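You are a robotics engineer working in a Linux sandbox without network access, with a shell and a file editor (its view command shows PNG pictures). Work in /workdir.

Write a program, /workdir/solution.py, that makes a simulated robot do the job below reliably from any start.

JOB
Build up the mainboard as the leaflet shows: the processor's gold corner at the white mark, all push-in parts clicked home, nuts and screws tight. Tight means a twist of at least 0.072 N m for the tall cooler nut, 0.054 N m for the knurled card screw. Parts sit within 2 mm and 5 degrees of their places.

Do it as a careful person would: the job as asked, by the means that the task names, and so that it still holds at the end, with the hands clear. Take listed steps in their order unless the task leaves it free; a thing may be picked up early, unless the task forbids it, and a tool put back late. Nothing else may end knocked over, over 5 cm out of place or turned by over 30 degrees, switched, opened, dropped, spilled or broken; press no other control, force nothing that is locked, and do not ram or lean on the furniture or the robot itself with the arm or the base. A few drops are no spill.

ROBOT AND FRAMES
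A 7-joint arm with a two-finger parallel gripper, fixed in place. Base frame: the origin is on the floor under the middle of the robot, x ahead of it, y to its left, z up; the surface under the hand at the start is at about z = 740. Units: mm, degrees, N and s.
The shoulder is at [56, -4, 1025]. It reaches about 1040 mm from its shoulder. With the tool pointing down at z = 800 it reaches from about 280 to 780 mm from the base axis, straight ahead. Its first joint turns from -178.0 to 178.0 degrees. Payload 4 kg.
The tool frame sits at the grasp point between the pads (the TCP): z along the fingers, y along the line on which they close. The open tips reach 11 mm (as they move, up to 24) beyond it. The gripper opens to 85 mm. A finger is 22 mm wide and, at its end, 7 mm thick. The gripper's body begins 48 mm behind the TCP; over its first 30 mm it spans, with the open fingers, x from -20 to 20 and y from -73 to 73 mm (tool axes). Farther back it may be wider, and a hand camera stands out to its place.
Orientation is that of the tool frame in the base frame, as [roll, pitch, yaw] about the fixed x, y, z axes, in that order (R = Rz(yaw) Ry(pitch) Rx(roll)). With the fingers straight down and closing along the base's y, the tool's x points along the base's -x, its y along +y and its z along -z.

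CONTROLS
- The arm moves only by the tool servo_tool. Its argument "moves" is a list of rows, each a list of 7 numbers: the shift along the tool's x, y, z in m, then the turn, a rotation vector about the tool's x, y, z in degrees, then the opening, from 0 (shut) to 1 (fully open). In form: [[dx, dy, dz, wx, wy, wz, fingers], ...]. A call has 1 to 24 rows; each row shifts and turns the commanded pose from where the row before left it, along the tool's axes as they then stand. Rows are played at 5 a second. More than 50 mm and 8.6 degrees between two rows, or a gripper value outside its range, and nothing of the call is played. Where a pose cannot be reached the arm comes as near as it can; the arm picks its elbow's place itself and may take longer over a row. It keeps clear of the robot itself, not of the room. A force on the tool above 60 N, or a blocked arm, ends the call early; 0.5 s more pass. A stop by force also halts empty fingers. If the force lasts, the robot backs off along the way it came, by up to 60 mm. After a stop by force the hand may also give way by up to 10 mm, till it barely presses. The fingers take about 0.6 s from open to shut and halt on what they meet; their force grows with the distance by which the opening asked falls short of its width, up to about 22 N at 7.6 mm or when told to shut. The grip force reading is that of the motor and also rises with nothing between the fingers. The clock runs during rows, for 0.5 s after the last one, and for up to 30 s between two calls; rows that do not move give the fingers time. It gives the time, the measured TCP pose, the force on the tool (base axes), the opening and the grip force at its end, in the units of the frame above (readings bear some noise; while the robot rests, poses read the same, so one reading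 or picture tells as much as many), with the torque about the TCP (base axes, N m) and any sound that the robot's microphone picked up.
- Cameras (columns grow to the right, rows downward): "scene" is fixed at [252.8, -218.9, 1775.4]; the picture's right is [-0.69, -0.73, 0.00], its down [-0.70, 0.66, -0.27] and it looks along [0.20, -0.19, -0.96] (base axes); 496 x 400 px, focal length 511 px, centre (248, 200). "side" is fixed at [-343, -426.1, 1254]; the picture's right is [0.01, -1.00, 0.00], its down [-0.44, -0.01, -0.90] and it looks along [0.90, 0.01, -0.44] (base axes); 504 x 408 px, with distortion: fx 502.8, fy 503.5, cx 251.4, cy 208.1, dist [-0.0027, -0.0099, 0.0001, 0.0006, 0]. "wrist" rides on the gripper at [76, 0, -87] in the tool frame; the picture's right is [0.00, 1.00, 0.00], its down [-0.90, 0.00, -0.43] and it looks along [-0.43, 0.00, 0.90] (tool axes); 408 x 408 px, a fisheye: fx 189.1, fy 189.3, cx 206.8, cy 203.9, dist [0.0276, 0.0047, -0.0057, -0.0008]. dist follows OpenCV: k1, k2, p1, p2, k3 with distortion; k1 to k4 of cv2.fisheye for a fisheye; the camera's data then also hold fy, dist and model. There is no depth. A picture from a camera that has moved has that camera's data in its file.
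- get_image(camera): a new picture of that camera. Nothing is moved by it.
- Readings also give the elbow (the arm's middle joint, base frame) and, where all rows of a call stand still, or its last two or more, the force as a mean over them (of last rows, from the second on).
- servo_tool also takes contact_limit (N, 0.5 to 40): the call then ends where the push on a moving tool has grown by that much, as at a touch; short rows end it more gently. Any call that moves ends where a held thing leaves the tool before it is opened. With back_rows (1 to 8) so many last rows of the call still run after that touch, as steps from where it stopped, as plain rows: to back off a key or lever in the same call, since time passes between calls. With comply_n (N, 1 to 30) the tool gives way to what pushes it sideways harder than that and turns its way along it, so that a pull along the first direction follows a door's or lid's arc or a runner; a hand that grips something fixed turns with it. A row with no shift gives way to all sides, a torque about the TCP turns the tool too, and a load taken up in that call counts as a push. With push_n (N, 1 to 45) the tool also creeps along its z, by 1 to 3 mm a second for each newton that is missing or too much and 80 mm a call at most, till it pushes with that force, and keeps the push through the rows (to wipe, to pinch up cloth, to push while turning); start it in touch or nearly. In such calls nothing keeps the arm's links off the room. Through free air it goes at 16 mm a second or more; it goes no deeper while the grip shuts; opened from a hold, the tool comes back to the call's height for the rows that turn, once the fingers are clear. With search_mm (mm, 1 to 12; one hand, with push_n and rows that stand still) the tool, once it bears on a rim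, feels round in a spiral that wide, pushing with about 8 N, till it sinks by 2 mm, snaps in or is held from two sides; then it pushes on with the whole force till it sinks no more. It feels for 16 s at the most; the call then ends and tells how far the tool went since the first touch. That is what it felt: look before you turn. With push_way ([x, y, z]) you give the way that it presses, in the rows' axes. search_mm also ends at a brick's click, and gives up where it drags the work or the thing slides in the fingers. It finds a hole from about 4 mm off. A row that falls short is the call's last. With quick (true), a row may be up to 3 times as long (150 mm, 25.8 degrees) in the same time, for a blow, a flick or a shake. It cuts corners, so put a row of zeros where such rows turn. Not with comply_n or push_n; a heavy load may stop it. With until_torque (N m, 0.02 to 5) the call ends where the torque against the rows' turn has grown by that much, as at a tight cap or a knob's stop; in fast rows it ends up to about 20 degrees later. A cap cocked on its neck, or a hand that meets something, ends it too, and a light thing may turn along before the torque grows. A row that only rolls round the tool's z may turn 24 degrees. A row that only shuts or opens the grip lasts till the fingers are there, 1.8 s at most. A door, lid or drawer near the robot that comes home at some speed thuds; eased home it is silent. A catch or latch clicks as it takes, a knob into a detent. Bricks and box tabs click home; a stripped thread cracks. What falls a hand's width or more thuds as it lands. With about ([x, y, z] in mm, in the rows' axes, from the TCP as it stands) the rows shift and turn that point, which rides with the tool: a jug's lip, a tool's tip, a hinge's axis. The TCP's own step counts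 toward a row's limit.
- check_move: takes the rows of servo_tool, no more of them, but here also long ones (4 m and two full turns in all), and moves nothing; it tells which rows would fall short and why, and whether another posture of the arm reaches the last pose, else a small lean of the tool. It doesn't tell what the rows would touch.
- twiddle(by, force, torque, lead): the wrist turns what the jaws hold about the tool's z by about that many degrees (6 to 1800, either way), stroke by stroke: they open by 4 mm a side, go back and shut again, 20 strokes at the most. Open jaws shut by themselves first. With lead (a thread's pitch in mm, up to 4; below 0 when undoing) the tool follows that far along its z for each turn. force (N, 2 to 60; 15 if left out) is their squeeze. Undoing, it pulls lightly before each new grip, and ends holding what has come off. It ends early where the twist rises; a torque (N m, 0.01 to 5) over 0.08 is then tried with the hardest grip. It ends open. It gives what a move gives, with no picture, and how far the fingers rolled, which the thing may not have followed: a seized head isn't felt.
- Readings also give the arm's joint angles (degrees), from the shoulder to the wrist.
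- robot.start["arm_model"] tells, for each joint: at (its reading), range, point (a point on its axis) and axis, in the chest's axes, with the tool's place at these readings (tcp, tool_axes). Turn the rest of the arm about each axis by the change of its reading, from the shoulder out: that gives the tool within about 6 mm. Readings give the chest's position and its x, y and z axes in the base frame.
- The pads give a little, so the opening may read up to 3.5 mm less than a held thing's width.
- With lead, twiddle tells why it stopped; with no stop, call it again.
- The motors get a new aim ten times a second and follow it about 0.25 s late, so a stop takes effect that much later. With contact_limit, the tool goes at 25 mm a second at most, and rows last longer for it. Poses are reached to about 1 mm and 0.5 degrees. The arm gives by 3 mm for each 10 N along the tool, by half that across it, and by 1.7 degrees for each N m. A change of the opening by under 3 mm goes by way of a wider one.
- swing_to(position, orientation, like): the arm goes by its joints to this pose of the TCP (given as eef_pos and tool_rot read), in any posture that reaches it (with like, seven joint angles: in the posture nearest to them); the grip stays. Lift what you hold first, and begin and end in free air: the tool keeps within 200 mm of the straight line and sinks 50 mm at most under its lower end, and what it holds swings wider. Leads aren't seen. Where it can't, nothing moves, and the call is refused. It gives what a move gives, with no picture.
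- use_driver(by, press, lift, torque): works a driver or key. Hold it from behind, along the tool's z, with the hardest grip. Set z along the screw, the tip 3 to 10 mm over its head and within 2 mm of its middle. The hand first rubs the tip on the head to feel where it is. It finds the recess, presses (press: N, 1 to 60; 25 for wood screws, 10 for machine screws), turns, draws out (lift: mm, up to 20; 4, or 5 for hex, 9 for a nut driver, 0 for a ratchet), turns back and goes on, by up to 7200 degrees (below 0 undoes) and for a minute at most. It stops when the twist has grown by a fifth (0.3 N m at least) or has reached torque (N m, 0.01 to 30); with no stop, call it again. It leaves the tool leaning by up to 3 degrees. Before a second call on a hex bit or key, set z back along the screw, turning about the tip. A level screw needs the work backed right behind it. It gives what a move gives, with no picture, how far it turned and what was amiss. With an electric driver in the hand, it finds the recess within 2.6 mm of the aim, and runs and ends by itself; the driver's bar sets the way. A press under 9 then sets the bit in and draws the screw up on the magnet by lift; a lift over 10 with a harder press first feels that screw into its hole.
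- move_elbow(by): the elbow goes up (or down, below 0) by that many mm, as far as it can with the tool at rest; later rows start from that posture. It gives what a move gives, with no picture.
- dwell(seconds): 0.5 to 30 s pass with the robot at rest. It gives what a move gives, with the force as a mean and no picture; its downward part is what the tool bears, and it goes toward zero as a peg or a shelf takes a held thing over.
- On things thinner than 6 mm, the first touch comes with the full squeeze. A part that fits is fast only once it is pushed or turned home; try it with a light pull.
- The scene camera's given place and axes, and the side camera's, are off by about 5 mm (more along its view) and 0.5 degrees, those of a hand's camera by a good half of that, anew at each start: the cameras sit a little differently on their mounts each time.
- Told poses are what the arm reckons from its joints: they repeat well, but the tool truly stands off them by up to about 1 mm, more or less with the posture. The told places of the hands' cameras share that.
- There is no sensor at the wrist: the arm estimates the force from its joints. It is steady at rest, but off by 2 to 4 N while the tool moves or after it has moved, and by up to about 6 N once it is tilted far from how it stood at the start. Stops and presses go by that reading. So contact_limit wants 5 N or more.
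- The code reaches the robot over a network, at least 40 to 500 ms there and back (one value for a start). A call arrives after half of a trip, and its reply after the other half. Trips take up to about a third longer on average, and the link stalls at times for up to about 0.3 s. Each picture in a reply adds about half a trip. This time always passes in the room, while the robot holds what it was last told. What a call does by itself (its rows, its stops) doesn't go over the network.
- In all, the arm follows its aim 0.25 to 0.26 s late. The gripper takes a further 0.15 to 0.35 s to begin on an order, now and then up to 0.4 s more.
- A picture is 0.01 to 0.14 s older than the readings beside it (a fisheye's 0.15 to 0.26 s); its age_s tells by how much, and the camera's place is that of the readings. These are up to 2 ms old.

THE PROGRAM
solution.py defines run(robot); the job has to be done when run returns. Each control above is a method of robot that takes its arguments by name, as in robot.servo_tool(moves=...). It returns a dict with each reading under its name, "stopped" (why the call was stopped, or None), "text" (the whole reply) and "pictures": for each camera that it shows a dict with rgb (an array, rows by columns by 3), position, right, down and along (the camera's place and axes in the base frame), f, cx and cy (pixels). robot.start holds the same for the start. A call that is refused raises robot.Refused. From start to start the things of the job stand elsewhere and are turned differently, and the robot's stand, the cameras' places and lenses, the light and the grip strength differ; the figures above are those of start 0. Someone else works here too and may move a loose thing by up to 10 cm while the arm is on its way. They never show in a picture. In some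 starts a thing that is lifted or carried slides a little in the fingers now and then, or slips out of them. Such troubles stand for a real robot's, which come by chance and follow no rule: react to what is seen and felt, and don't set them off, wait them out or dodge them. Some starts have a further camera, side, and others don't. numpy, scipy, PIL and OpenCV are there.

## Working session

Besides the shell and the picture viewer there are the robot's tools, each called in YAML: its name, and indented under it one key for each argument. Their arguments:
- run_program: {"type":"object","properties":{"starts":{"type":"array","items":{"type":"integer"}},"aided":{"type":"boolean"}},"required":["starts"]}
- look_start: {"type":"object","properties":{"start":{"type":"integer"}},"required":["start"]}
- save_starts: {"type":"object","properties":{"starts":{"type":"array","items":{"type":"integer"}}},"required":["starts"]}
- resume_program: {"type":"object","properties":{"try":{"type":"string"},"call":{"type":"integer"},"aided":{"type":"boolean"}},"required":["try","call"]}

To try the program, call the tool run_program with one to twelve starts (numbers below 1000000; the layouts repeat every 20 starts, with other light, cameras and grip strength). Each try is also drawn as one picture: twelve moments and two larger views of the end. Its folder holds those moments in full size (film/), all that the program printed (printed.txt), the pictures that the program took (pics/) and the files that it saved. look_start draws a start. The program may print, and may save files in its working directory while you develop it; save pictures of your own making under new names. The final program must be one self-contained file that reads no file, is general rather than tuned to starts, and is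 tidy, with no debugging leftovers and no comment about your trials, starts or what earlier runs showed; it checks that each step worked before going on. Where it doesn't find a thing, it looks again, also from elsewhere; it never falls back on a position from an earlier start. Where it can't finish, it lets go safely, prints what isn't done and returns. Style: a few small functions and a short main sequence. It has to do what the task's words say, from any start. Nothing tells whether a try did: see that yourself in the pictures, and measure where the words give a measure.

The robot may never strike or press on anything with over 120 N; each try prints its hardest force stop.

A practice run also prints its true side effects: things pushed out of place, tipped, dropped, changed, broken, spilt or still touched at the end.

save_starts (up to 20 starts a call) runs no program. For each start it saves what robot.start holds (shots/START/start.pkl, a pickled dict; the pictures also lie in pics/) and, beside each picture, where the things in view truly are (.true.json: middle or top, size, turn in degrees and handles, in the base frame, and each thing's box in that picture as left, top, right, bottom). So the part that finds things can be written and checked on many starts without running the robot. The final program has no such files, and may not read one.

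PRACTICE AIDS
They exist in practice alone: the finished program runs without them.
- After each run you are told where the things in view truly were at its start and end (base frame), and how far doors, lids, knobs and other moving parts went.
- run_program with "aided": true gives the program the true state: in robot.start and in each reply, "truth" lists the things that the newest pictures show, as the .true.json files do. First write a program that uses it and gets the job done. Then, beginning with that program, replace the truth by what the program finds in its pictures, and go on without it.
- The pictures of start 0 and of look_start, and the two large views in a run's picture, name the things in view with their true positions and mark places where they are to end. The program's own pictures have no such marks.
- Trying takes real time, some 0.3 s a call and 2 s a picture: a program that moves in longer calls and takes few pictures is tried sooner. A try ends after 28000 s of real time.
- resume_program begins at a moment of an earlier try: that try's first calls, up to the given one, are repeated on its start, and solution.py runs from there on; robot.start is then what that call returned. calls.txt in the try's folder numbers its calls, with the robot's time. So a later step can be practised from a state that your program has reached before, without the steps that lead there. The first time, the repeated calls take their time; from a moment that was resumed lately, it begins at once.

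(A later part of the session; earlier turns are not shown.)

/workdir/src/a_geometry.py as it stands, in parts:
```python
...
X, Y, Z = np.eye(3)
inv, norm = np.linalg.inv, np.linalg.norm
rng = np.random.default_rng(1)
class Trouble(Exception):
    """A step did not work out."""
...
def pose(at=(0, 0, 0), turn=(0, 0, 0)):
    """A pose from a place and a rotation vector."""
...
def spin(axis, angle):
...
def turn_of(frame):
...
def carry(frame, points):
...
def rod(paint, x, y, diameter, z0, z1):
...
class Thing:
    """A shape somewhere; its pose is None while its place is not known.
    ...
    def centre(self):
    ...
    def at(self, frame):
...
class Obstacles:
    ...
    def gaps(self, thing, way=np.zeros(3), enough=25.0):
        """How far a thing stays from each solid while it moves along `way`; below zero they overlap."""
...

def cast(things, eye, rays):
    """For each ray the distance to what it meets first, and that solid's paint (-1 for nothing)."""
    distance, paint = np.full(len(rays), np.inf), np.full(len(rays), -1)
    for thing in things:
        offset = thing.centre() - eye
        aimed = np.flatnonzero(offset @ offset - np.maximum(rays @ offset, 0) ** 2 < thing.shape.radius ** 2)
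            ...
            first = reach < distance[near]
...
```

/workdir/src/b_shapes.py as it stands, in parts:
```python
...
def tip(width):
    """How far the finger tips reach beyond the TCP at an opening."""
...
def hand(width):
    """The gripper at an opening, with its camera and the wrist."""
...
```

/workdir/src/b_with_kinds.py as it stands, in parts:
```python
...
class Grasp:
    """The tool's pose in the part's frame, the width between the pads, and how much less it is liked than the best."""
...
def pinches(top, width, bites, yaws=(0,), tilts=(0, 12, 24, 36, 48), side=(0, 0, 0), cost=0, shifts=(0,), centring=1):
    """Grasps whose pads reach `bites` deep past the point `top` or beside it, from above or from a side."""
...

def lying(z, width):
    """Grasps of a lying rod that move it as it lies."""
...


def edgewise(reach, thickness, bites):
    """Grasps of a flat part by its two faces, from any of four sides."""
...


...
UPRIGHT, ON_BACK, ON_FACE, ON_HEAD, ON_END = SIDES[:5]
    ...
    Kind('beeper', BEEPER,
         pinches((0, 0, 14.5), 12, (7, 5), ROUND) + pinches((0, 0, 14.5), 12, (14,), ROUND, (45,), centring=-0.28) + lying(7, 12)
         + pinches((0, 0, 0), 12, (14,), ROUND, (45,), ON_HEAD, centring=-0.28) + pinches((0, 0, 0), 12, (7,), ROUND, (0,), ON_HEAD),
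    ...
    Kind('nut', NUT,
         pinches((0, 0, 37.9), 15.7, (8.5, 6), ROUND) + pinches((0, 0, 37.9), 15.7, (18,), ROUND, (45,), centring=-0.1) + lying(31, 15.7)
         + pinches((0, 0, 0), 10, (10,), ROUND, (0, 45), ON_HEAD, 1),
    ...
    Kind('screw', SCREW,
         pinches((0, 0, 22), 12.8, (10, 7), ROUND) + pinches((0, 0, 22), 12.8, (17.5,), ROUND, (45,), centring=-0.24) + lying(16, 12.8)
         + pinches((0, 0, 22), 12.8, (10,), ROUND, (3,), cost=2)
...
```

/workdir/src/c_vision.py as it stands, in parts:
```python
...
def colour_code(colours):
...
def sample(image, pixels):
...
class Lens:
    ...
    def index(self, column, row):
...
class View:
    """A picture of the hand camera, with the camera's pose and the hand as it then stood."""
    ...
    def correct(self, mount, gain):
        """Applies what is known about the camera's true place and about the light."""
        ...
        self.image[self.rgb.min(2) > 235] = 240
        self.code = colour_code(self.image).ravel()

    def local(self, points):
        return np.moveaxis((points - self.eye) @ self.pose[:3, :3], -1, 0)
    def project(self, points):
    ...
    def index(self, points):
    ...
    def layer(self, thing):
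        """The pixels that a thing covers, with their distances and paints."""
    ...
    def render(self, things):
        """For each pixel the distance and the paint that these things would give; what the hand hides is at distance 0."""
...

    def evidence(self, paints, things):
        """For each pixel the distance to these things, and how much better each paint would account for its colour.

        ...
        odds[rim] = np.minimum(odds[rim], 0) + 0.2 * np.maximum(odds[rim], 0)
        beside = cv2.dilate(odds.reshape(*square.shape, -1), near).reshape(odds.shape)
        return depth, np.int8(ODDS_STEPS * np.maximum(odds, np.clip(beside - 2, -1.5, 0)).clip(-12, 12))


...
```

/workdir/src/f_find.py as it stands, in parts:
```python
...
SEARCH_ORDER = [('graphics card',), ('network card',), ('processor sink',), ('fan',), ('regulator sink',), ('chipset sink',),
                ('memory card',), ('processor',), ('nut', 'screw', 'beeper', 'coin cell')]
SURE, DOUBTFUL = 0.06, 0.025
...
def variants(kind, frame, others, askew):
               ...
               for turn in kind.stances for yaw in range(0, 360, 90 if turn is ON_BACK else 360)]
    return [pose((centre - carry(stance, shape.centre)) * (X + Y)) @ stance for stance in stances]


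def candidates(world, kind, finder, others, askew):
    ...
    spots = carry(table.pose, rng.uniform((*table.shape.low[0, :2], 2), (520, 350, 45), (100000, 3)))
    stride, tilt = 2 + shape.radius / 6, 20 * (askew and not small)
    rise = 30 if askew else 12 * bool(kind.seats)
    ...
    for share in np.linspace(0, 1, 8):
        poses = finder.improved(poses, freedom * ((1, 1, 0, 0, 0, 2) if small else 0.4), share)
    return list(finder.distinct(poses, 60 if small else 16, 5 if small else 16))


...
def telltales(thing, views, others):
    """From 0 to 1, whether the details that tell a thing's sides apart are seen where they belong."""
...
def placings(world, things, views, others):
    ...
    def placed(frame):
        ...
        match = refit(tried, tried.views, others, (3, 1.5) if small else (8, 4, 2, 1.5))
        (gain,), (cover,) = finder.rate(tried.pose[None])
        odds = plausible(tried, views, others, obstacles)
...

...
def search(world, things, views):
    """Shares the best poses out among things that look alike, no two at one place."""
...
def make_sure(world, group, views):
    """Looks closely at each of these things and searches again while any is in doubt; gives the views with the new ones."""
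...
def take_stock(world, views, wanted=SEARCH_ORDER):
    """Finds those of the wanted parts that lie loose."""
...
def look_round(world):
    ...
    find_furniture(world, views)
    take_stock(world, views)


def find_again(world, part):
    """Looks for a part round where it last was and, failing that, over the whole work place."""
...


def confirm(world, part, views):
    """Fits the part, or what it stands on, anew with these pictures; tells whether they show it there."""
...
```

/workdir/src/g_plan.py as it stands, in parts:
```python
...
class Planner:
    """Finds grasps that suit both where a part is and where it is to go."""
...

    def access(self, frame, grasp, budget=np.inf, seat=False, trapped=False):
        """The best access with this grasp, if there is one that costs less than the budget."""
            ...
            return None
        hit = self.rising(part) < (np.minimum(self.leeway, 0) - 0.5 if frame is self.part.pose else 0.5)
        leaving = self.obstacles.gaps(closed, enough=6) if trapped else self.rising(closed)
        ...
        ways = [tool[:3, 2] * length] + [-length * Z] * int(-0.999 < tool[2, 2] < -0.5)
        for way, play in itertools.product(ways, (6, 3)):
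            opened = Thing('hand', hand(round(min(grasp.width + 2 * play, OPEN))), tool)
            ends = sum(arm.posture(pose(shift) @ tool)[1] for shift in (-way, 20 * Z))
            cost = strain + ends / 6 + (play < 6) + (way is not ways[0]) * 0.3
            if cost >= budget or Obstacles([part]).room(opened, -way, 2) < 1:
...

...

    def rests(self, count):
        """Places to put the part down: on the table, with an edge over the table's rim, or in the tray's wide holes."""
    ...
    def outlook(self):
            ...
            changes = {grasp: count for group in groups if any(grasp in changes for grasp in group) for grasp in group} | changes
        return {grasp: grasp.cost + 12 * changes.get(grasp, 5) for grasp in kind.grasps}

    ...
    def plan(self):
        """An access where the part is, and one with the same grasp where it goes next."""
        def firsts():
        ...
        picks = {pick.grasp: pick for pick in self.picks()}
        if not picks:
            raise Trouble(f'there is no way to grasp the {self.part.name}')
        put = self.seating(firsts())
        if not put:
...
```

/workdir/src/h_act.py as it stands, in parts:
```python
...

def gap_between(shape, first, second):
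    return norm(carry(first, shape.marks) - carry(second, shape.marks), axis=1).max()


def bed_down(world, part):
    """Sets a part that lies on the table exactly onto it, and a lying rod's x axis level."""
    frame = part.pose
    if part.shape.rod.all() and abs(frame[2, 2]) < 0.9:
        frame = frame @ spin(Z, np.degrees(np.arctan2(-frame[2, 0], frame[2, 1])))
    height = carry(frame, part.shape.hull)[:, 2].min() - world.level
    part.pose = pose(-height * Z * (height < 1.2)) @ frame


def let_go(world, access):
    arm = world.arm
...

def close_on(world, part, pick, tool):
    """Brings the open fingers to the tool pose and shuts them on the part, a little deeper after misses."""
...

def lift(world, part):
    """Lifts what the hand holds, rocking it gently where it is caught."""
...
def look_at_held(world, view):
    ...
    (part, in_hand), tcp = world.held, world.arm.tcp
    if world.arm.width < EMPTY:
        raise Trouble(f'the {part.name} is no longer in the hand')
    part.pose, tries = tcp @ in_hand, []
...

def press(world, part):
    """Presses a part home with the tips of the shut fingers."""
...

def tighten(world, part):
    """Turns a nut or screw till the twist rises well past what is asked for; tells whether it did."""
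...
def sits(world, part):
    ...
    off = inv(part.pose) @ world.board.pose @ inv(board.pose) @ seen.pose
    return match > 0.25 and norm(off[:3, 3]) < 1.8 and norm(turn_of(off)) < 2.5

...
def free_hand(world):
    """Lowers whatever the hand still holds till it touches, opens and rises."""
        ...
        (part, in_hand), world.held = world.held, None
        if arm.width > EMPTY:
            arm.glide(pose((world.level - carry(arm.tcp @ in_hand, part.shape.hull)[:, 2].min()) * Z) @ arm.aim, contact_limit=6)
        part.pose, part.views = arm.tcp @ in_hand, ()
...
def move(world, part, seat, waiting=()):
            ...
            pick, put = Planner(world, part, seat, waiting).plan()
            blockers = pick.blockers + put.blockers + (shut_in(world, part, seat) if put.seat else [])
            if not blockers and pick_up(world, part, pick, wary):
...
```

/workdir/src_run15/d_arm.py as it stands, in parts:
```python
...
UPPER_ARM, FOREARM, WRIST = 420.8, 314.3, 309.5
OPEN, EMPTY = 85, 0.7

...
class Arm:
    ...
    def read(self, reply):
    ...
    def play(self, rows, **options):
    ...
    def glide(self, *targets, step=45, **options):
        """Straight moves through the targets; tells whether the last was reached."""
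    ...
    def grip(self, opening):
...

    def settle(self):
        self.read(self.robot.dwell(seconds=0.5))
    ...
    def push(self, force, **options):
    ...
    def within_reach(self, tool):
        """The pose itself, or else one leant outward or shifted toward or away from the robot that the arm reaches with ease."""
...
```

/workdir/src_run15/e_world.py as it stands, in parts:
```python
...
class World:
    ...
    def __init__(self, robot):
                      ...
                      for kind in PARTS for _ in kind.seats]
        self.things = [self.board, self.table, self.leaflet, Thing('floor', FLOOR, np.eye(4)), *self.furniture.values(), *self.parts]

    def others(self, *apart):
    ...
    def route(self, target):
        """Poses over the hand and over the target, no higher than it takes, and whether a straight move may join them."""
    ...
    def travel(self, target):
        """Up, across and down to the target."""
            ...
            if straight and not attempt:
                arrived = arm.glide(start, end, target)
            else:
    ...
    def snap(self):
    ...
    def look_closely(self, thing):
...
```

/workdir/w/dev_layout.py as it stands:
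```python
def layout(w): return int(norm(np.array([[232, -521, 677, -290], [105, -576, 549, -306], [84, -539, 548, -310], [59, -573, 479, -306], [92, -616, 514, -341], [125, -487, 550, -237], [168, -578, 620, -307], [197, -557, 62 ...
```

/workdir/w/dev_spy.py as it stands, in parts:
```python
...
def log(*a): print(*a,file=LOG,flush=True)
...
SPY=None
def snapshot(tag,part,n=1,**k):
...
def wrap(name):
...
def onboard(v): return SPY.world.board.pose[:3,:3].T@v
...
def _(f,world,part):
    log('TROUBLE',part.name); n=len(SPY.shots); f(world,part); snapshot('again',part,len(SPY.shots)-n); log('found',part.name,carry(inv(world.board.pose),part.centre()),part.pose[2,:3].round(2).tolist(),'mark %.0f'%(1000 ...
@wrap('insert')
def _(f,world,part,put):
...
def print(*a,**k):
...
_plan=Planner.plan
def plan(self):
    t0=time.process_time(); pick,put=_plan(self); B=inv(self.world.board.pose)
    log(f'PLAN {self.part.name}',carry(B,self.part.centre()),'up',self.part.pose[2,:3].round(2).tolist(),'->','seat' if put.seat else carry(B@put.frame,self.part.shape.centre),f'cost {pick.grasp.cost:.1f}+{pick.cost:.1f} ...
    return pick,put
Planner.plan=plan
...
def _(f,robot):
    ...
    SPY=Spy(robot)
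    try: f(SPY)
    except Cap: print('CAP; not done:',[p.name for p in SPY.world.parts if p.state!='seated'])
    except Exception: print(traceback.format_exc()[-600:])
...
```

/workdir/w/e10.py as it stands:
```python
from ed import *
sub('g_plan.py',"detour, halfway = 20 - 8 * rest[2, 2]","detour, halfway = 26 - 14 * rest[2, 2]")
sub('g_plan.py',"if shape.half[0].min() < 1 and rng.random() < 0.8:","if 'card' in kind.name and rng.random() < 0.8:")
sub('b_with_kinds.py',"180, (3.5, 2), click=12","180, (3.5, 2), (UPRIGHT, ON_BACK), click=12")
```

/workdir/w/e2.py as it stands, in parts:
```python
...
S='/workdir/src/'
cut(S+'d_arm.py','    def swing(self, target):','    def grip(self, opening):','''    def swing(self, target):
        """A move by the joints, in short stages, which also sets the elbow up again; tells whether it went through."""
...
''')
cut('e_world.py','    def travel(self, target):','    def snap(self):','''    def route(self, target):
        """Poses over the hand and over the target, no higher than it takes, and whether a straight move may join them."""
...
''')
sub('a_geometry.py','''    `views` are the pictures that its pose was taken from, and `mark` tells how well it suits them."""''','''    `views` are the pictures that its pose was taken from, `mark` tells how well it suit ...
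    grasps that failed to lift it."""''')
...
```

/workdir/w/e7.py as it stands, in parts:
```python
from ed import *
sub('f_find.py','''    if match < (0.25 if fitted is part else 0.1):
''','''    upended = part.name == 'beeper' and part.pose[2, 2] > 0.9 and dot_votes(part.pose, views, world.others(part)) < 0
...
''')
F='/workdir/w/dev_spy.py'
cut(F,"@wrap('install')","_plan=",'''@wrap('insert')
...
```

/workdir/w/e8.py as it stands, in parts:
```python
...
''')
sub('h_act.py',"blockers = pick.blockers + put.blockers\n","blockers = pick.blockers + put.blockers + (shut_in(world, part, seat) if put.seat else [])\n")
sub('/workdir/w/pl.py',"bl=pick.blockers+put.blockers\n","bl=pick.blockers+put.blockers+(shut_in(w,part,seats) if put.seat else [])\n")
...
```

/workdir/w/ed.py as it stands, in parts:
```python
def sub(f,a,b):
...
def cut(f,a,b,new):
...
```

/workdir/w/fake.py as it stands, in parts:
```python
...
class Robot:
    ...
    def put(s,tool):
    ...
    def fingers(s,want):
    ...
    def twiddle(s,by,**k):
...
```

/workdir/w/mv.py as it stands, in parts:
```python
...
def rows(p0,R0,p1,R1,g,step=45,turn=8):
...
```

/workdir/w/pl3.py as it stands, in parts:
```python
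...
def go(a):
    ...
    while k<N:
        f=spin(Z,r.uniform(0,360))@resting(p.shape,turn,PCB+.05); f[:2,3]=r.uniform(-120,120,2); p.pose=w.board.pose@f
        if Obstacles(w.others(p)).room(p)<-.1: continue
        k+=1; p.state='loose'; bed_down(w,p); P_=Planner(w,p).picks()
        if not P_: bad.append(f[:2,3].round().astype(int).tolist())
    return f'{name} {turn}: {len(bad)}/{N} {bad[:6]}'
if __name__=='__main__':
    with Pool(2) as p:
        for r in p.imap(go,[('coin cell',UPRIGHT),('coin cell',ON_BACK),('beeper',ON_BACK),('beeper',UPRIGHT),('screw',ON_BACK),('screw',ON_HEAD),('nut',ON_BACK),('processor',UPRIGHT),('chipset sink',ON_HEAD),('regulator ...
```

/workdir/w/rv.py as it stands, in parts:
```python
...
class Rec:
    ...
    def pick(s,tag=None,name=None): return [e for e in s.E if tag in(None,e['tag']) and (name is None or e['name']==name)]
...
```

```bash
cd /workdir/w; cat bench.py | head -30; python3 - <<'E'
from rv import *
R=Rec('start81'); T=R.d['shots'][-1][2]
for t in R.d['shots'][100][2]+R.d['shots'][90][2]:
    if 'cell' in str(t) or 'screw' in str(t): print(str(t)[:420])
E
cat ../runs/015_start81/printed.txt | tail -12 | cut -c1-300
```

```text
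from rv import *
NAME={'processor sink':'processor heat sink','nut':'tall cooler nut','fan':'small cooler fan','chipset sink':'square chipset heat sink','regulator sink':'long regulator heat sink','memory card':'long memory card','screw':'knurled card screw'}
def true_centre(R,i,t):
    c=[np.array(x['centre']) for x in R.d['shots'][i][2] or [] if x['name']==NAME.get(t.name,t.name)]
    return min(c,key=lambda c:norm(c-t.centre())) if c else np.full(3,np.nan)
RUNS=['012_start%d'%n for n in (40,41,42,43,45,46,47,49,50,53,55,57)]
{'name': 'coin cell', 'centre': [343.0, -276.0, 761.0], 'size': [20.0, 20.0, 3.0], 'yaw': -133.0, 'tilt': 90, 'foot_top_z': [749.0, 773.0]}
{'name': 'knurled card screw', 'centre': [197.0, -499.0, 751.0], 'size': [13.0, 13.0, 22.0], 'yaw': 49.0, 'tilt': 180, 'foot_top_z': [740.0, 762.0]}
{'name': 'knurled card screw', 'centre': [114.0, -570.0, 757.0], 'size': [13.0, 13.0, 22.0], 'yaw': -130.0, 'tilt': 0, 'foot_top_z': [746.0, 768.0]}
{'name': 'coin cell', 'centre': [343.0, -276.0, 761.0], 'size': [20.0, 20.0, 3.0], 'yaw': -133.0, 'tilt': 90, 'foot_top_z': [749.0, 773.0]}
{'name': 'knurled card screw', 'centre': [197.0, -499.0, 751.0], 'size': [13.0, 13.0, 22.0], 'yaw': 49.0, 'tilt': 180, 'foot_top_z': [740.0, 762.0]}
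{'name': 'knurled card screw', 'centre': [114.0, -570.0, 757.0], 'size': [13.0, 13.0, 22.0], 'yaw': -130.0, 'tilt': 0, 'foot_top_z': [746.0, 768.0]}
the hand missed the processor; looking again
the beeper did not stay where it was put; looking again
the part slipped out of the hand; looking again
there is no way to grasp the coin cell; looking again
there is no way to grasp the coin cell; looking again
there is no way to grasp the coin cell; looking again
there is no way to grasp the coin cell; looking again
there is no way to grasp the coin cell; looking again
there is no way to grasp the coin cell; looking again
Stopped: there is no way to grasp the coin cell. Not done: coin cell, regulator sink, chipset sink, memory card, memory card, memory card, processor sink, nut, nut, fan, network card, graphics card, screw, screw
t2530
```

```bash
cd /workdir/w; export OMP_NUM_THREADS=1 OPENBLAS_NUM_THREADS=1; python3 - <<'E'
from ed import *
# --- change maps
sub('c_vision.py',"        self.code = colour_code(self.image).ravel()\n","        self.code = colour_code(self.image).ravel()\n        self.news = np.zeros(len(self.code), np.int8)\n")
sub('c_vision.py','''    def evidence(self, paints, things):''','''    def compare(self, earlier, things, moved):
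        """Notes 1 where the picture differs from an earlier one from the same place, -1 where not, and 0 where things were moved."""
        size, near = self.rgb.shape[:2], np.ones((3, 3), np.uint8)
        depth, points, unknown = self.render(things)[0], np.zeros((len(self.code), 3)), np.zeros(len(self.code), np.uint8)
        points[self.lens.free] = self.lens.rays * depth[self.lens.free, None].clip(1, 2000)
        old = sample(earlier.image, earlier.project(carry(self.pose, points)).reshape(*size, 2))
        old *= np.median(((self.image + 1.0) / (old + 1)).reshape(-1, 3)[depth > 0], axis=0)
        excess = np.maximum(self.image - cv2.dilate(old, near), cv2.erode(old, near) - self.image) - 0.1 * old
        for thing in [self.hand, *moved]:
            unknown[self.layer(thing)[0]] = 1
        unknown = cv2.dilate(unknown.reshape(size), near, iterations=2)
        self.news = np.int8(np.where(excess.max(2) > 6, 1, -1) * (unknown == 0)).ravel()

    def evidence(self, paints, things):''')
sub('c_vision.py',"        beside = cv2.dilate(odds","""        odds[self.news < 0] = np.minimum(odds[self.news < 0], -1.5)
        odds[self.news > 0] = np.maximum(odds[self.news > 0], 0) + 1.5
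        beside = cv2.dilate(odds""")
sub('e_world.py',"        self.things = [self.board,","        self.first_views, self.first_places = [], []\n        self.things = [self.board,")
sub('e_world.py',"arrived = arm.glide(start, end, target)","arrived = arm.glide(start, end, target, step=25 if self.held else 45)")
sub('f_find.py',"    take_stock(world, views)\n","    take_stock(world, views)\n    world.first_views, world.first_places = views[1:], [part.at(part.pose) for part in world.parts]\n")
cut('f_find.py','def find_again(','def confirm(','''def look_for_changes(world, lost):
    """Takes the first pictures of the work place again, and notes what is new in them other than by known moves."""
    moved, views = [], []
    for old, part in zip(world.first_places, world.parts):
        moved += [old] if part is lost else [old, part] if gap_between(part.shape, old.pose, part.pose) > 2 else []
    for earlier in world.first_views:
        world.travel(earlier.hand.pose)
        views.append(world.snap())
        views[-1].compare(earlier, world.others(lost), moved)
    return views


def find_again(world, part):
    """Looks for a part where it last was, then wherever the work place has changed, and at last anywhere."""
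    point, part.state, world.arm.opening = part.centre(), 'lost', OPEN
    views = world.look_closely(part)
    search(world, [part], views)
    if part.mark < SURE or norm(part.centre() - point) > 15:
        views += look_for_changes(world, part)
        search(world, [part], views)
        views = make_sure(world, [part], views)
    if part.mark < DOUBTFUL:
        for view in views:
            view.news[:] = 0
        take_stock(world, views, [names for names in SEARCH_ORDER if part.name in names])
    part.state = 'loose'


''')
# gap_between to geometry
sub('h_act.py','''def gap_between(shape, first, second):
    return norm(carry(first, shape.marks) - carry(second, shape.marks), axis=1).max()


''','')
sub('a_geometry.py','''def cast(things, eye, rays):''','''def gap_between(shape, first, second):
    return norm(carry(first, shape.marks) - carry(second, shape.marks), axis=1).max()


def unrolled(shape, frame):
    """The pose, with the x axis of a lying rod turned level."""
    lying = shape.rod.all() and abs(frame[2, 2]) < 0.97
    return frame @ spin(Z, np.degrees(np.arctan2(-frame[2, 0], frame[2, 1])) * lying)


def cast(things, eye, rays):''')
cut('h_act.py','def bed_down(','def let_go(','''def bed_down(world, part):
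    """Sets a part that lies on the table exactly onto it."""
    frame = unrolled(part.shape, part.pose)
    height = carry(frame, part.shape.hull)[:, 2].min() - world.level
    part.pose = pose(-height * Z * (height < 1.2)) @ frame


''')
# --- tilted rods
sub('f_find.py',"    return [pose((centre - carry(stance, shape.centre)) * (X + Y)) @ stance for stance in stances]",
"""    aslant = [frame, frame @ pose(2 * shape.centre, ON_HEAD)] if askew else []
    return aslant + [pose((centre - carry(stance, shape.centre)) * (X + Y)) @ stance for stance in stances]""")
sub('f_find.py',"20 * (askew and not small)","20 * askew")
sub('f_find.py',"freedom * ((1, 1, 0, 0, 0, 2) if small else 0.4)","freedom * ((1, 1, 0.3 * askew, 0.5, 0.5, 2) if small else 0.4)")
sub('f_find.py',"        (gain,), (cover,) = finder","        tried.pose = unrolled(kind.shape, tried.pose)\n        (gain,), (cover,) = finder")
# --- grasps
cut('b_with_kinds.py','def lying(','def edgewise(','''def lying(z, width, length):
    """Grasps of a lying rod that move it as it lies: across its thickest part, at `z`, or by its two ends."""
    bites, tilts = (width - 1.5, width - 3.5, width / 2 + 1.5), (0, 15, 30)
    grasps = (pinches((0, width / 2, z), width, bites, (90,), tilts, ON_FACE, 1, (0, -7, 7))
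              + pinches((0, width / 2, length / 2), length, bites[1:], (0,), tilts, ON_FACE, 4, (0, -6, 6)))
    return [Grasp(spin(Z, roll) @ grasp.tool, grasp.width, grasp.cost + abs(roll) / 10) for roll in (0, -22.5, 22.5) for grasp in grasps]


''')
sub('b_with_kinds.py',"lying(7, 12)","lying(7, 12, 14.5)")
sub('b_with_kinds.py',"lying(31, 15.7)","lying(31, 15.7, 37.9)")
sub('b_with_kinds.py',"lying(16, 12.8)","lying(16, 12.8, 22)")
sub('g_plan.py',"itertools.product(ways, (6, 3))","itertools.product(ways, (6, 3, 1.7))")
sub('g_plan.py',"+ (play < 6) +","+ (6 / play - 1) +")
sub('h_act.py',"norm(off[:3, 3]) < 1.8 and norm(turn_of(off)) < 2.5","abs(off[:3, 3]).max() < 1.8 and norm(turn_of(off)) < 4.5 and telltales(seen, views, world.others(part)) > 0.35")
E
time python3 pl3.py
```

```text
coin cell (0, 0, 0): 19/40 [[-22, 12], [-81, 113], [93, 38], [37, -17], [-26, 114], [-25, 106]]
coin cell (90, 0, 0): 7/40 [[-81, 113], [-25, 106], [7, 27], [-82, 108], [-104, 111], [-91, 112]]
beeper (90, 0, 0): 3/40 [[-25, 106], [-12, 110], [-91, 112]]
beeper (0, 0, 0): 0/40 []
screw (90, 0, 0): 26/40 [[-45, -18], [-81, 113], [-58, 82], [3, 61], [90, -7], [-19, 21]]
screw (180, 0, 0): 33/40 [[-22, 12], [-81, 113], [7, -10], [3, 61], [90, -7], [-57, -19]]
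nut (90, 0, 0): 7/40 [[3, 61], [-82, 108], [-12, 110], [-91, 112], [-26, 8], [-1, -96]]
processor (0, 0, 0): 34/40 [[-81, 113], [117, 62], [-82, 108], [-104, 111], [-91, 112], [-70, 118]]
chipset sink (180, 0, 0): 14/40 [[-82, 108], [-91, 112], [-70, 118], [-55, 117], [-73, 116], [-95, 112]]
regulator sink (90, 0, 0): 5/40 [[-80, 104], [-113, 114], [-95, 117], [-93, 119], [-56, 114]]
real	0m58.037s
user	1m46.189s
sys	0m0.197s
```

```bash
cd /workdir/w; export OMP_NUM_THREADS=1 OPENBLAS_NUM_THREADS=1; python3 - <<'E'
from ed import *
sub('g_plan.py','''    def rests(self, count):''','''    def touches(self, spot, yaws):
        """The accesses, best first, with which the tips of the shut fingers come to just over a spot on the part."""
        grasps = [Grasp(inv(self.part.pose) @ spot @ grasp.tool, 0, grasp.cost) for grasp in pinches(0 * Z, 0, (-3,), yaws)]
        found = filter(None, (self.access(self.part.pose, grasp) for grasp in grasps))
        return sorted(found, key=lambda touch: touch.cost + touch.grasp.cost)

    def way_out(self):
        """A touch on the part's top, and shifts that draw the part from there to where it can be grasped."""
        part, tried = self.part, [0 * Z]
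        top = part.centre() + (99 - cast([part], part.centre() + 99 * Z, -Z[None])[0][0]) * Z
        touches = self.touches(pose(top), range(0, 180, 15)) if np.isfinite(top[2]) else []
        for touch in touches[:1] + [touches[n] for n in rng.permutation(len(touches))[:7]]:
            limits, paths = [(part, self.leeway), (Thing('hand', hand(0), pose(-3 * Z) @ touch.tool), 0.3)], [[0 * Z]]
            for _ in range(300):
                path, way = paths[rng.integers(len(paths))], rng.normal(0, 15, 3) * (X + Y)
                if all((self.obstacles.gaps(thing.at(pose(path[-1]) @ thing.pose), way, 2) >= limit).all() for thing, limit in limits):
                    paths.append([*path, path[-1] + way])
            for path in sorted(paths, key=len):
                if norm(np.array(tried) - path[-1], axis=1).min() > 9:
                    tried.append(path[-1])
                    if any(self.access(pose(path[-1]) @ part.pose, grasp, 5, lying=True) for grasp in part.kind.grasps):
                        return touch, path[1:]
        raise Trouble(f'there is no way to grasp the {part.name}')

    def rests(self, count):''')
sub('g_plan.py',"budget=np.inf, seat=False, trapped=False):","budget=np.inf, seat=False, trapped=False, lying=False):")
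sub('g_plan.py',"if frame is self.part.pose else 0.5)","if frame is self.part.pose else 0.5)")
sub('g_plan.py',", trapped=False, lying=False):",", trapped=False):")
sub('g_plan.py',"grasp, 5, lying=True)","grasp, 5)")
sub('g_plan.py','''        if not picks:
            raise Trouble(f'there is no way to grasp the {self.part.name}')
''','''        if not picks:
            return None, None
''')
sub('g_plan.py','''"""An access where the part is, and one with the same grasp where it goes next."""''','''"""An access where the part is, if there is any, and one with the same grasp where it goes next."""''')
cut('h_act.py','def press(','def tighten(','''def touch_down(world, tool):
    """Lowers the shut fingers from just over a tool pose till they touch something."""
    world.arm.opening = 0
    world.travel(pose(10 * Z) @ tool)
    world.arm.correct()
    world.arm.glide(pose(-7 * Z) @ tool, contact_limit=6)


def press(world, part):
    """Presses a part home with the tips of the shut fingers."""
    arm, top = world.arm, part.pose @ pose((part.kind.middle, 0, part.shape.high[:2, 2].max()))
    for touch in Planner(world, part, fixed=world.parts).touches(top, (90, 60, 120))[:1]:
        touch_down(world, touch.tool)
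        for force in (15, 28, 42):
            if not arm.latched:
                arm.push(force)
        arm.glide(pose(20 * Z) @ arm.aim)


def drag(world, part):
    """Draws a part that can't be grasped to a freer spot, with the shut fingers on its top."""
    arm, (touch, path) = world.arm, Planner(world, part, fixed=world.parts).way_out()
    touch_down(world, touch.tool)
    start = arm.aim
    arm.glide(*[pose(shift) @ start for shift in path], step=4, push_n=6, push_way=(-Z @ start[:3, :3]).tolist())
    arm.settle()
    part.pose, part.views = pose((arm.tcp - start)[:3, 3] * (X + Y)) @ part.pose, ()
    arm.glide(pose(20 * Z) @ arm.aim)


''')
sub('h_act.py','''            blockers = pick.blockers +''','''            if not pick:
                drag(world, part)
                raise Trouble(f'the {part.name} had to be drawn clear')
            blockers = pick.blockers +''')
E
python3 - <<'E'
import re
s=open('/workdir/w/pl3.py').read()
s=s.replace("        if not P_: bad.append(f[:2,3].round().astype(int).tolist())","""        if not P_:
            t0=time.time(); bl+=1
            try: Planner(w,p,fixed=w.parts).way_out()
            except Trouble: bad.append(f[:2,3].round().astype(int).tolist())
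            T.append(time.time()-t0)""").replace("bad=[];","bad=[]; T=[0];").replace("{len(bad)}/{N} {bad[:6]}","{len(bad)}/{bl}/{N} t{max(T):.0f} {bad[:6]}").replace("N=40","N=20").replace("r.uniform(-120,120,2)","r.uniform(-120,(120,100),2)")
open('/workdir/w/pl3.py','w').write(s)
E
time python3 pl3.py
```

```text
coin cell (0, 0, 0): 0/4/20 t1 []
coin cell (90, 0, 0): 0/0/20 t0 []
beeper (90, 0, 0): 0/1/20 t1 []
beeper (0, 0, 0): 0/0/20 t0 []
screw (90, 0, 0): 10/11/20 t3 [[-81, 93], [3, 46], [-25, 87], [7, 15], [-82, 89], [2, -88]]
screw (180, 0, 0): 11/18/20 t3 [[-4, 96], [-81, 93], [7, -19], [3, 46], [90, -16], [-19, 10]]
nut (90, 0, 0): 1/2/20 t2 [[3, 46]]
processor (0, 0, 0): 4/15/20 t1 [[-26, 94], [-27, 94], [-114, 28], [-117, 36]]
chipset sink (180, 0, 0): 0/5/20 t1 []
regulator sink (90, 0, 0): 3/5/20 t1 [[-5, -1], [103, 23], [82, 19]]
real	1m0.901s
user	1m53.919s
sys	0m0.238s
```

```bash
cd /workdir/w; export OMP_NUM_THREADS=1 OPENBLAS_NUM_THREADS=1; python3 - <<'E'
from ed import *
cut('h_act.py','def close_on(','def lift(','''def feel_height(world, tool, bite):
    """The tool pose of a shallow grasp, made exact by a touch on the part's top with the shut fingers."""
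    arm, touch = world.arm, tool @ pose(-bite * Z)
    opening, arm.opening = arm.opening, 0
    arm.glide(touch @ pose(-12 * Z))
    arm.glide(touch @ pose(-3 * Z))
    arm.correct()
    met = not arm.glide(touch @ pose(6 * Z), step=1.5, contact_limit=5)
    deeper = (inv(touch) @ arm.tcp)[2, 3]
    arm.glide(touch @ pose(-12 * Z))
    arm.grip(opening)
    return tool @ pose(deeper * Z) if met and abs(deeper) < 3 else tool


def close_on(world, part, pick, tool):
    """Brings the open fingers to the tool pose and shuts them on the part; a shallow grasp is made gently."""
    arm, width = world.arm, pick.grasp.width
    bite = tip(0) - carry(inv(pick.grasp.tool), part.shape.hull)[:, 2].min()
    tool = feel_height(world, tool, bite) if bite < 5.5 else tool @ pose(0.5 * min(len(part.missed), 2) * Z)
    part.missed += (pick.grasp,)
    arm.glide(pose(-pick.way) @ tool)
    arm.correct()
    if arm.glide(tool, contact_limit=9):
        arm.correct()
    if norm((arm.tcp - tool)[:3, 3]) < 3:
        arm.grip(width - 4 if bite < 5.5 else 0)
    if abs(arm.width - width) > 3 or arm.empty():
        let_go(world, pick)
        raise Trouble(f'the hand missed the {part.name}')
    off = inv(arm.tcp) @ part.pose @ pick.grasp.tool
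    world.held, part.state = (part, pose(off[:3, 3] * (X + Z), turn_of(off) * Y) @ inv(pick.grasp.tool)), 'loose'


''')
sub('h_act.py',"    if world.arm.width < EMPTY:\n","    if world.arm.empty():\n")
sub('h_act.py',"        if arm.width > EMPTY:\n","        if not arm.empty():\n")
sub('d_arm.py',"OPEN, EMPTY = 85, 0.7","OPEN = 85")
sub('d_arm.py',"    def settle(self):","    def empty(self):\n        return self.width < self.opening + 0.7\n\n    def settle(self):")
E
grep -n EMPTY ../src/*.py; sed -n 1,400p dev_x2.py | head -60; grep -n "grip\|w 3[0-9]" ../runs/015_start98/log.txt | head -5; grep -m1 -n "stock" ../runs/015_start98/log.txt; grep -B1 -m1 "stock" ../runs/015_start98/log.txt | cut -c1-200;  grep "^DONE" ../runs/015_start98/log.txt | tr '\n' ';'; grep -m3 "picture 14$" -B1 ../runs/015_start98/log.txt | cut -c1-100
```

```text
@wrap('move')
def _(f,world,part,seats,chain=()):
    if chain or seats is None: return f(world,part,seats,chain)
    names=('processor','processor sink','nut','fan','beeper','memory card') if layout(world) in(2,5,17,7,13) else ('coin cell','network card','graphics card','screw')
    if part.name not in names: return
    try: f(world,part,seats)
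    except Trouble as e: print('GAVE UP',e); log('GAVE UP',e); free_hand(world)
@wrap('tighten')
def _(f,world,part):
    arm=world.arm
    if part.name=='screw':
        log('own turn'); arm.play([[0,0,0,0,0,12,0]]*5,push_n=5); arm.aim=arm.tcp; arm.settle(); a=arm.aim
        log('pull'); arm.glide(pose(2.5*Z)@a); arm.settle(); arm.glide(a)
    r=f(world,part); log('tightened',r,{k:v for k,v in arm.reply.items() if k not in('text','truth','pictures')})
    log('torque test'); arm.grip(0); arm.settle(); log(arm.reply['torque'])
    arm.play([[0,0,0,0,0,2,0]]*15,until_torque=1.5*part.kind.twist); log(arm.reply['torque']); arm.settle(); log(arm.reply['torque']); return r
@wrap('install')
def _(f,world,part,put,seat):
    f(world,part,put,seat)
    if part.kind.click or part.kind.twist: sits(world,part)
247:   #238 t543 servo_tool 3  [300.3 -37.4  46.8] F [-0.5  0.4  3.1] Tz -0.11 w 30.7 j3 -4 
248:   #239 t545 servo_tool 1 {'contact_limit': 15} [300.6 -37.7  70.4] F [ 0.5 -0.9 -0.3] Tz -0.03 w 30.7 j3 -4 
249:   #240 t548 servo_tool 8  [51.7 28.2 65. ] F [ 0.2 -0.9  1. ] Tz 0.07 w 30.7 j3 -4 
250:   #241 t549 dwell 0  [52.1 28.2 65. ] F [ 0.5 -0.7  0.7] Tz 0.09 w 30.7 j3 -4 
253:   #243 t551 servo_tool 1 {'contact_limit': 8} [51.1 28.8 46.8] F [-0.4 -0.8  1.6] Tz 0.09 w 30.7 j3 -4 
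136:stock; cpu 91 [('tray', 178), ('rack', 44), ('stan', 164), ('beep', 85), ('regu', 18), ('chip', 310), ('proc', 116), ('nut', 49), ('nut', 45), ('fan', 143), ('netw', 74), ('grap', 70), ('scre', 186), ('scre', 159)]
   #135 picture 36
stock; cpu 91 [('tray', 178), ('rack', 44), ('stan', 164), ('beep', 85), ('regu', 18), ('chip', 310), ('proc', 116), ('nut', 49), ('nut', 45), ('fan', 143), ('netw', 74), ('grap', 70), ('scre', 186), 
DONE processor t571;DONE beeper t606;DONE coin cell t636;DONE regulator sink t717;DONE chipset sink t751;DONE memory card t804;DONE memory card t839;DONE memory card t892;DONE processor sink t936;DONE nut t1177;DONE nut t1400;DONE fan t1728;DONE network card t1884;DONE graphics card t1928;DONE screw t2151;DONE screw t2374;   #51 t86 dwell 0  [107.5 -49.9  95.3] F [ 0.6  0.1 -1.7] Tz -0.06 w 85.2 j3 -9 
   #52 picture 14
```

```bash
cd /workdir/w; export OMP_NUM_THREADS=1 OPENBLAS_NUM_THREADS=1; python3 - <<'E'
s=open('dev_spy.py').read()
s=s.replace("    t0=time.process_time(); pick,put=_plan(self); B=inv(self.world.board.pose)\n","    t0=time.process_time(); pick,put=_plan(self); B=inv(self.world.board.pose)\n    if not pick: log('PLAN',self.part.name,'NO PICK',carry(B,self.part.centre()),'up',self.part.pose[2,:3].round(2).tolist()); snapshot('nopick',self.part,0); return pick,put\n")
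s=s.replace("""    log('TROUBLE',part.name); n=len(SPY.shots); f(world,part); snapshot('again',part,len(SPY.shots)-n); log('found',part.name,carry(inv(world.board.pose),part.centre()),part.pose[2,:3].round(2).tolist(),'mark %.0f'%(1000*part.mark))
""","""    log('TROUBLE',part.name); n=len(SPY.shots); b=part.pose; t0=time.process_time(); f(world,part); snapshot('again',part,len(SPY.shots)-n,before=b)
    log('found',part.name,carry(inv(world.board.pose),part.centre()),part.pose[2,:3].round(2).tolist(),'mark %.0f'%(1000*part.mark),'pics',len(SPY.shots)-n,'cpu %.0f'%(time.process_time()-t0),'TRUE',true_of(part,n))
TRUE_NAME={'processor sink':'processor heat sink','nut':'tall cooler nut','fan':'small cooler fan','chipset sink':'square chipset heat sink','regulator sink':'long regulator heat sink','memory card':'long memory card','screw':'knurled card screw'}
def true_of(part,first):
    seen={tuple(x['centre']):x for s in SPY.shots[first:] for x in s[2] or [] if x['name']==TRUE_NAME.get(part.name,part.name)}
    return [(carry(inv(SPY.world.board.pose),c).round().tolist(),x.get('tilt')) for c,x in seen.items()]
@wrap('feel_height')
def _(f,world,tool,bite):
    r=f(world,tool,bite); log('FELT deeper %.2f'%(inv(tool)@r)[2,3]); return r
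@wrap('drag')
def _(f,world,part):
    b=part.centre(); log('DRAG',part.name); f(world,part); log('dragged by',onboard(part.centre()-b))
""")
s=s.replace("    try: f(SPY)\n","    try: f(SPY)\n")
open('dev_spy.py','w').write(s)
E
cat > dev_x3.py <<'E'
CAP=3000
ORDER=[0,3,4,6,7,8,9,10,11,13,14,17]
ST=dict(drop=False,done=set(),again=0,nopick=False); XR=np.random.default_rng(5)
def slot_no(w): n=layout(w); return ORDER.index(n) if n in ORDER else n%12
@wrap('move')
def _(f,world,part,seat,waiting=()):
    if waiting or seat is None: return f(world,part,seat,waiting)
    k=slot_no(world); i=world.parts.index(part); ST['again']=0
    ST['want']=part if i in [(3*j+k*7)%16 for j in range(5)] else None
    ST['drag']=k%3==0 and part.shape.radius<30
    if part.name=='coin cell' and k in(1,6) and part.state=='home':
        log('FLIP'); part.state='loose'; part.pose=part.pose@pose(3.2*Z,ON_HEAD); part.views=()
    try: f(world,part,seat)
    except (Trouble,GiveUp) as e: print('GAVE UP',part.name,e); free_hand(world); part.state='loose'
class GiveUp(Exception): pass
@wrap('find_again')
def _(f,world,part):
    ST['again']+=1
    if ST['again']>4: raise GiveUp('too many')
    f(world,part)
_plan2=Planner.plan
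def plan2(self):
    if ST['nopick']: ST['nopick']=False; log('forced drag'); return None,None
    return _plan2(self)
Planner.plan=plan2
@wrap('deliver')
def _(f,world,part,put,seat):
    if ST.get('want') is not part or not put.seat: return f(world,part,put,seat)
    ST['want']=None; arm=world.arm; r=np.random.default_rng(layout(world)*20+world.parts.index(part))
    start,end,straight=world.route(arm.within_reach(pose((part.kind.depths[0]+20)*Z)@put.frame@inv(world.held[1])))
    arm.glide(start,step=25); rows=[]; arm.play=lambda a,**k:rows.extend(a); arm.glide(end,step=25); del arm.play
    k=int(len(rows)*r.uniform(.15,.95)); arm.opening=min(arm.width+20,85); rows=[[*a[:6],a[6] if j<k-1 else arm.opening/85] for j,a in enumerate(rows[:k+3])]
    log('DROP',part.name,k,len(rows)); arm.play(rows[:-12]); 
    try: arm.play(rows[-12:])
    except Trouble: pass
    ST['nopick']=ST['drag']; raise Trouble('dropped on purpose')
@wrap('tighten')
def _(f,world,part):
    arm=world.arm; arm.read(arm.robot.twiddle(by=400,force=15,torque=.1,lead=.5)); arm.aim=arm.tcp; return True
@wrap('feel_height')
def _(f,world,tool,bite):
    tool=f(world,tool,bite); arm=world.arm
    if slot_no(world)%2 and not ST.get('tried') and abs(arm.opening-42)<.1:
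        ST['tried']=1
        for d,g in((-.8,26),(0,0)):
            arm.glide(tool@pose(d*Z)); arm.correct(); z=arm.tcp[2,3]; arm.grip(g); log(f'SQUEEZE d{d} g{g} w{arm.width} rise {arm.tcp[2,3]-z:.1f}'); arm.grip(42); arm.glide(tool@pose(-8*Z))
    return tool
E
sed -i 's/for k in(.*NEVER//' fake.py; (timeout 560 python3 fake.py 5 slip=beeper,memory_card move=fan dev_spy.py > /tmp/f5.txt 2>&1 &) ; timeout 560 python3 fake.py 7 dev_spy.py dev_layout.py dev_x3.py > /tmp/f7.txt 2>&1; tail -40 /tmp/f5.txt | cut -c1-150; echo; tail -50 /tmp/f7.txt | cut -c1-150
```

```text
   t302 processor released at [ 0.1  0.7 -0.1] tilt 0.2 yaw -0.1
   t338 beeper released at [-0.2  0.2 -0.3] tilt 0.7 yaw 1.2
),np.eye(4),(1,1.09,1.23))
                   ^^^^^^^^^^^^^^^^^^^^^^^^^^
  File "/workdir/w/fake.py", line 68, in servo_tool
    assert norm(r[:3])<=.05 and (norm(r[3:6])<=8.6 or norm(r[:5])==0 and abs(r[5])<=24) and 0<=r[6]<=1 and all(type(a) in(int,float) for a in r),r
           ^^^^^^^^^^^^^^^^^^^^^^^^^^^^^^^^^^^^^^^^^^^^^^^^^^^^^^^^^^^^^^^^^^^^^^^^^^^^^^^^^^^^^^^^^^^^^^^^^^^^^^^^^^^^^^^^^^^^^^^^^^^^^^^^^^^^^
AssertionError: [-0.007910342704684808, -0.021956864958772616, 1.979498189501049e-05, -0.004197047627891891, 0.0020863291329389186, 6.435422432505947,

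t355
sim 356 s, real 68 s
```

```bash
cd /workdir/w; export OMP_NUM_THREADS=1 OPENBLAS_NUM_THREADS=1; sed -i 's|else arm.opening/85\]|else float(arm.opening/85)]|' dev_x3.py; timeout 560 python3 -u fake.py 7 dev_spy.py dev_layout.py dev_x3.py > /tmp/f7.txt 2>&1; tail -32 /tmp/f5.txt | cut -c1-130; echo; tail -50 /tmp/f7.txt | cut -c1-130
```

```text
   t252 processor put down 21.1 over the table [0. 0. 1.]
the hand missed the processor; looking again
   !! t291 hand in board28 by 2.8 tcp [31.6 28.4 36.2]
   !! t291 processor in board31 by 4.4 tcp [31.6 28.4 36.2]
   t293 processor put down 10.5 over the table [-0.  0.  1.]
the processor did not go home; looking again
there is no way to grasp the processor; looking again
there is no way to grasp the processor; looking again
there is no way to grasp the processor; looking again
there is no way to grasp the processor; looking again
there is no way to grasp the processor; looking again
Stopped: there is no way to grasp the processor. Not done: processor, beeper, coin cell, regulator sink, chipset sink, memory card
t391
sim 391 s, real 109 s

   !! t1037 chipset sink in board18 by 5.3 tcp [-78.5 -62.   41.8]
   t1042 chipset sink put down 7.3 over the table [-0. -0. -1.]
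   !! t1062 memory card in rack4 by 4.0 tcp [284.   81.1  50.1]
   t1066 memory card put down 50.3 over the table [ 0. -0.  1.]
   !! t1066 hand in memory card3 by 2.5 tcp [130.5   2.8  92.5]
dropped on purpose; looking again
   t1199 memory card released at [-0.8  0.4 -0.4] tilt 1.7 yaw 0.1
   t1233 memory card released at [-0.1  0.2 -0.3] tilt 0.5 yaw 0.2
   t1267 memory card released at [-0.   0.3 -0.3] tilt 0.4 yaw 0.2
the processor sink is not where it was; looking again
   t1309 processor sink put down 79.9 over the table [-0. -0.  1.]
   !! t1309 hand in processor sink8 by 5.6 tcp [-54.  -29.2 113.1]
dropped on purpose; looking again
   t1455 processor sink released at [-0.4 -0.  -0.3] tilt 0.7 yaw -0.1
the processor sink did not go home; looking again
   t1617 processor sink released at [-0.3 -0.  -0.3] tilt 0.5 yaw -0.1
the processor sink did not go home; looking again
   t1780 processor sink released at [-0.4  0.1 -0.4] tilt 0.4 yaw -0.0
the processor sink did not go home; looking again
GAVE UP processor sink too many
the processor sink is not where it was; looking again
   t1944 processor sink put down -0.4 over the table [0. 0. 1.]
the processor sink did not stay where it was put; looking again
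   t1987 processor sink put down -0.4 over the table [0. 0. 1.]
the processor sink did not stay where it was put; looking again
   t2029 processor sink put down -0.3 over the table [ 0. -0.  1.]
the processor sink did not stay where it was put; looking again
   t2071 processor sink put down -0.2 over the table [0. 0. 1.]
the processor sink did not stay where it was put; looking again
GAVE UP nut too many
   !! t2101 nut in tray6 by 8.7 tcp [ 245.1 -113.2   58.7]
   t2170 nut released at [ 0.1  0.  -0.4] tilt 0.2 yaw 8.9
   t2191 fan released at [ 0.2  0.2 -0.4] tilt 0.3 yaw 0.0
   t2214 network card put down -0.2 over the table [ 0.  1. -0.]
   t2247 graphics card put down -0.2 over the table [ 0. -1. -0.]
   t2280 network card put down 162.2 over the table [0.3 0.9 0.3]
   !! t2280 hand in network card6 by 3.6 tcp [-280.3 -147.7  193.4]
dropped on purpose; looking again
   !! t2417 network card in board5 by 2.4 tcp [-108.6   62.1  144.4]
   t2426 network card released at [-0.4 -0.1 -0.2] tilt 0.5 yaw 0.1
   t2482 graphics card released at [ 0.1  0.4 -0.3] tilt 0.3 yaw 0.1
   t2571 screw released at [-0.1  0.3 -0.2] tilt 0.7 yaw 5.5
   t2588 screw put down 66.2 over the table [-0.   0.1  1. ]
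   !! t2588 hand in screw0 by 5.5 tcp [145.6  46.9 106. ]
dropped on purpose; looking again
the hand missed the screw; looking again
the screw had to be drawn clear; looking again
CAP; not done: ['processor sink', 'nut', 'screw']
t3002
sim 3002 s, real 500 s
```

```bash
cd /workdir/w; python3 - <<'E'
from ed import *
sub('h_act.py',"deeper = (inv(touch) @ arm.tcp)[2, 3]","deeper = (inv(touch) @ arm.tcp)[2, 3] - 0.3")
E
cd ..; rm -rf src_run16; cp -r src src_run16; python3 w/build.py w/dev_spy.py w/dev_layout.py w/dev_x3.py; python3 -c "import solution"
```

```text
(no output)
```

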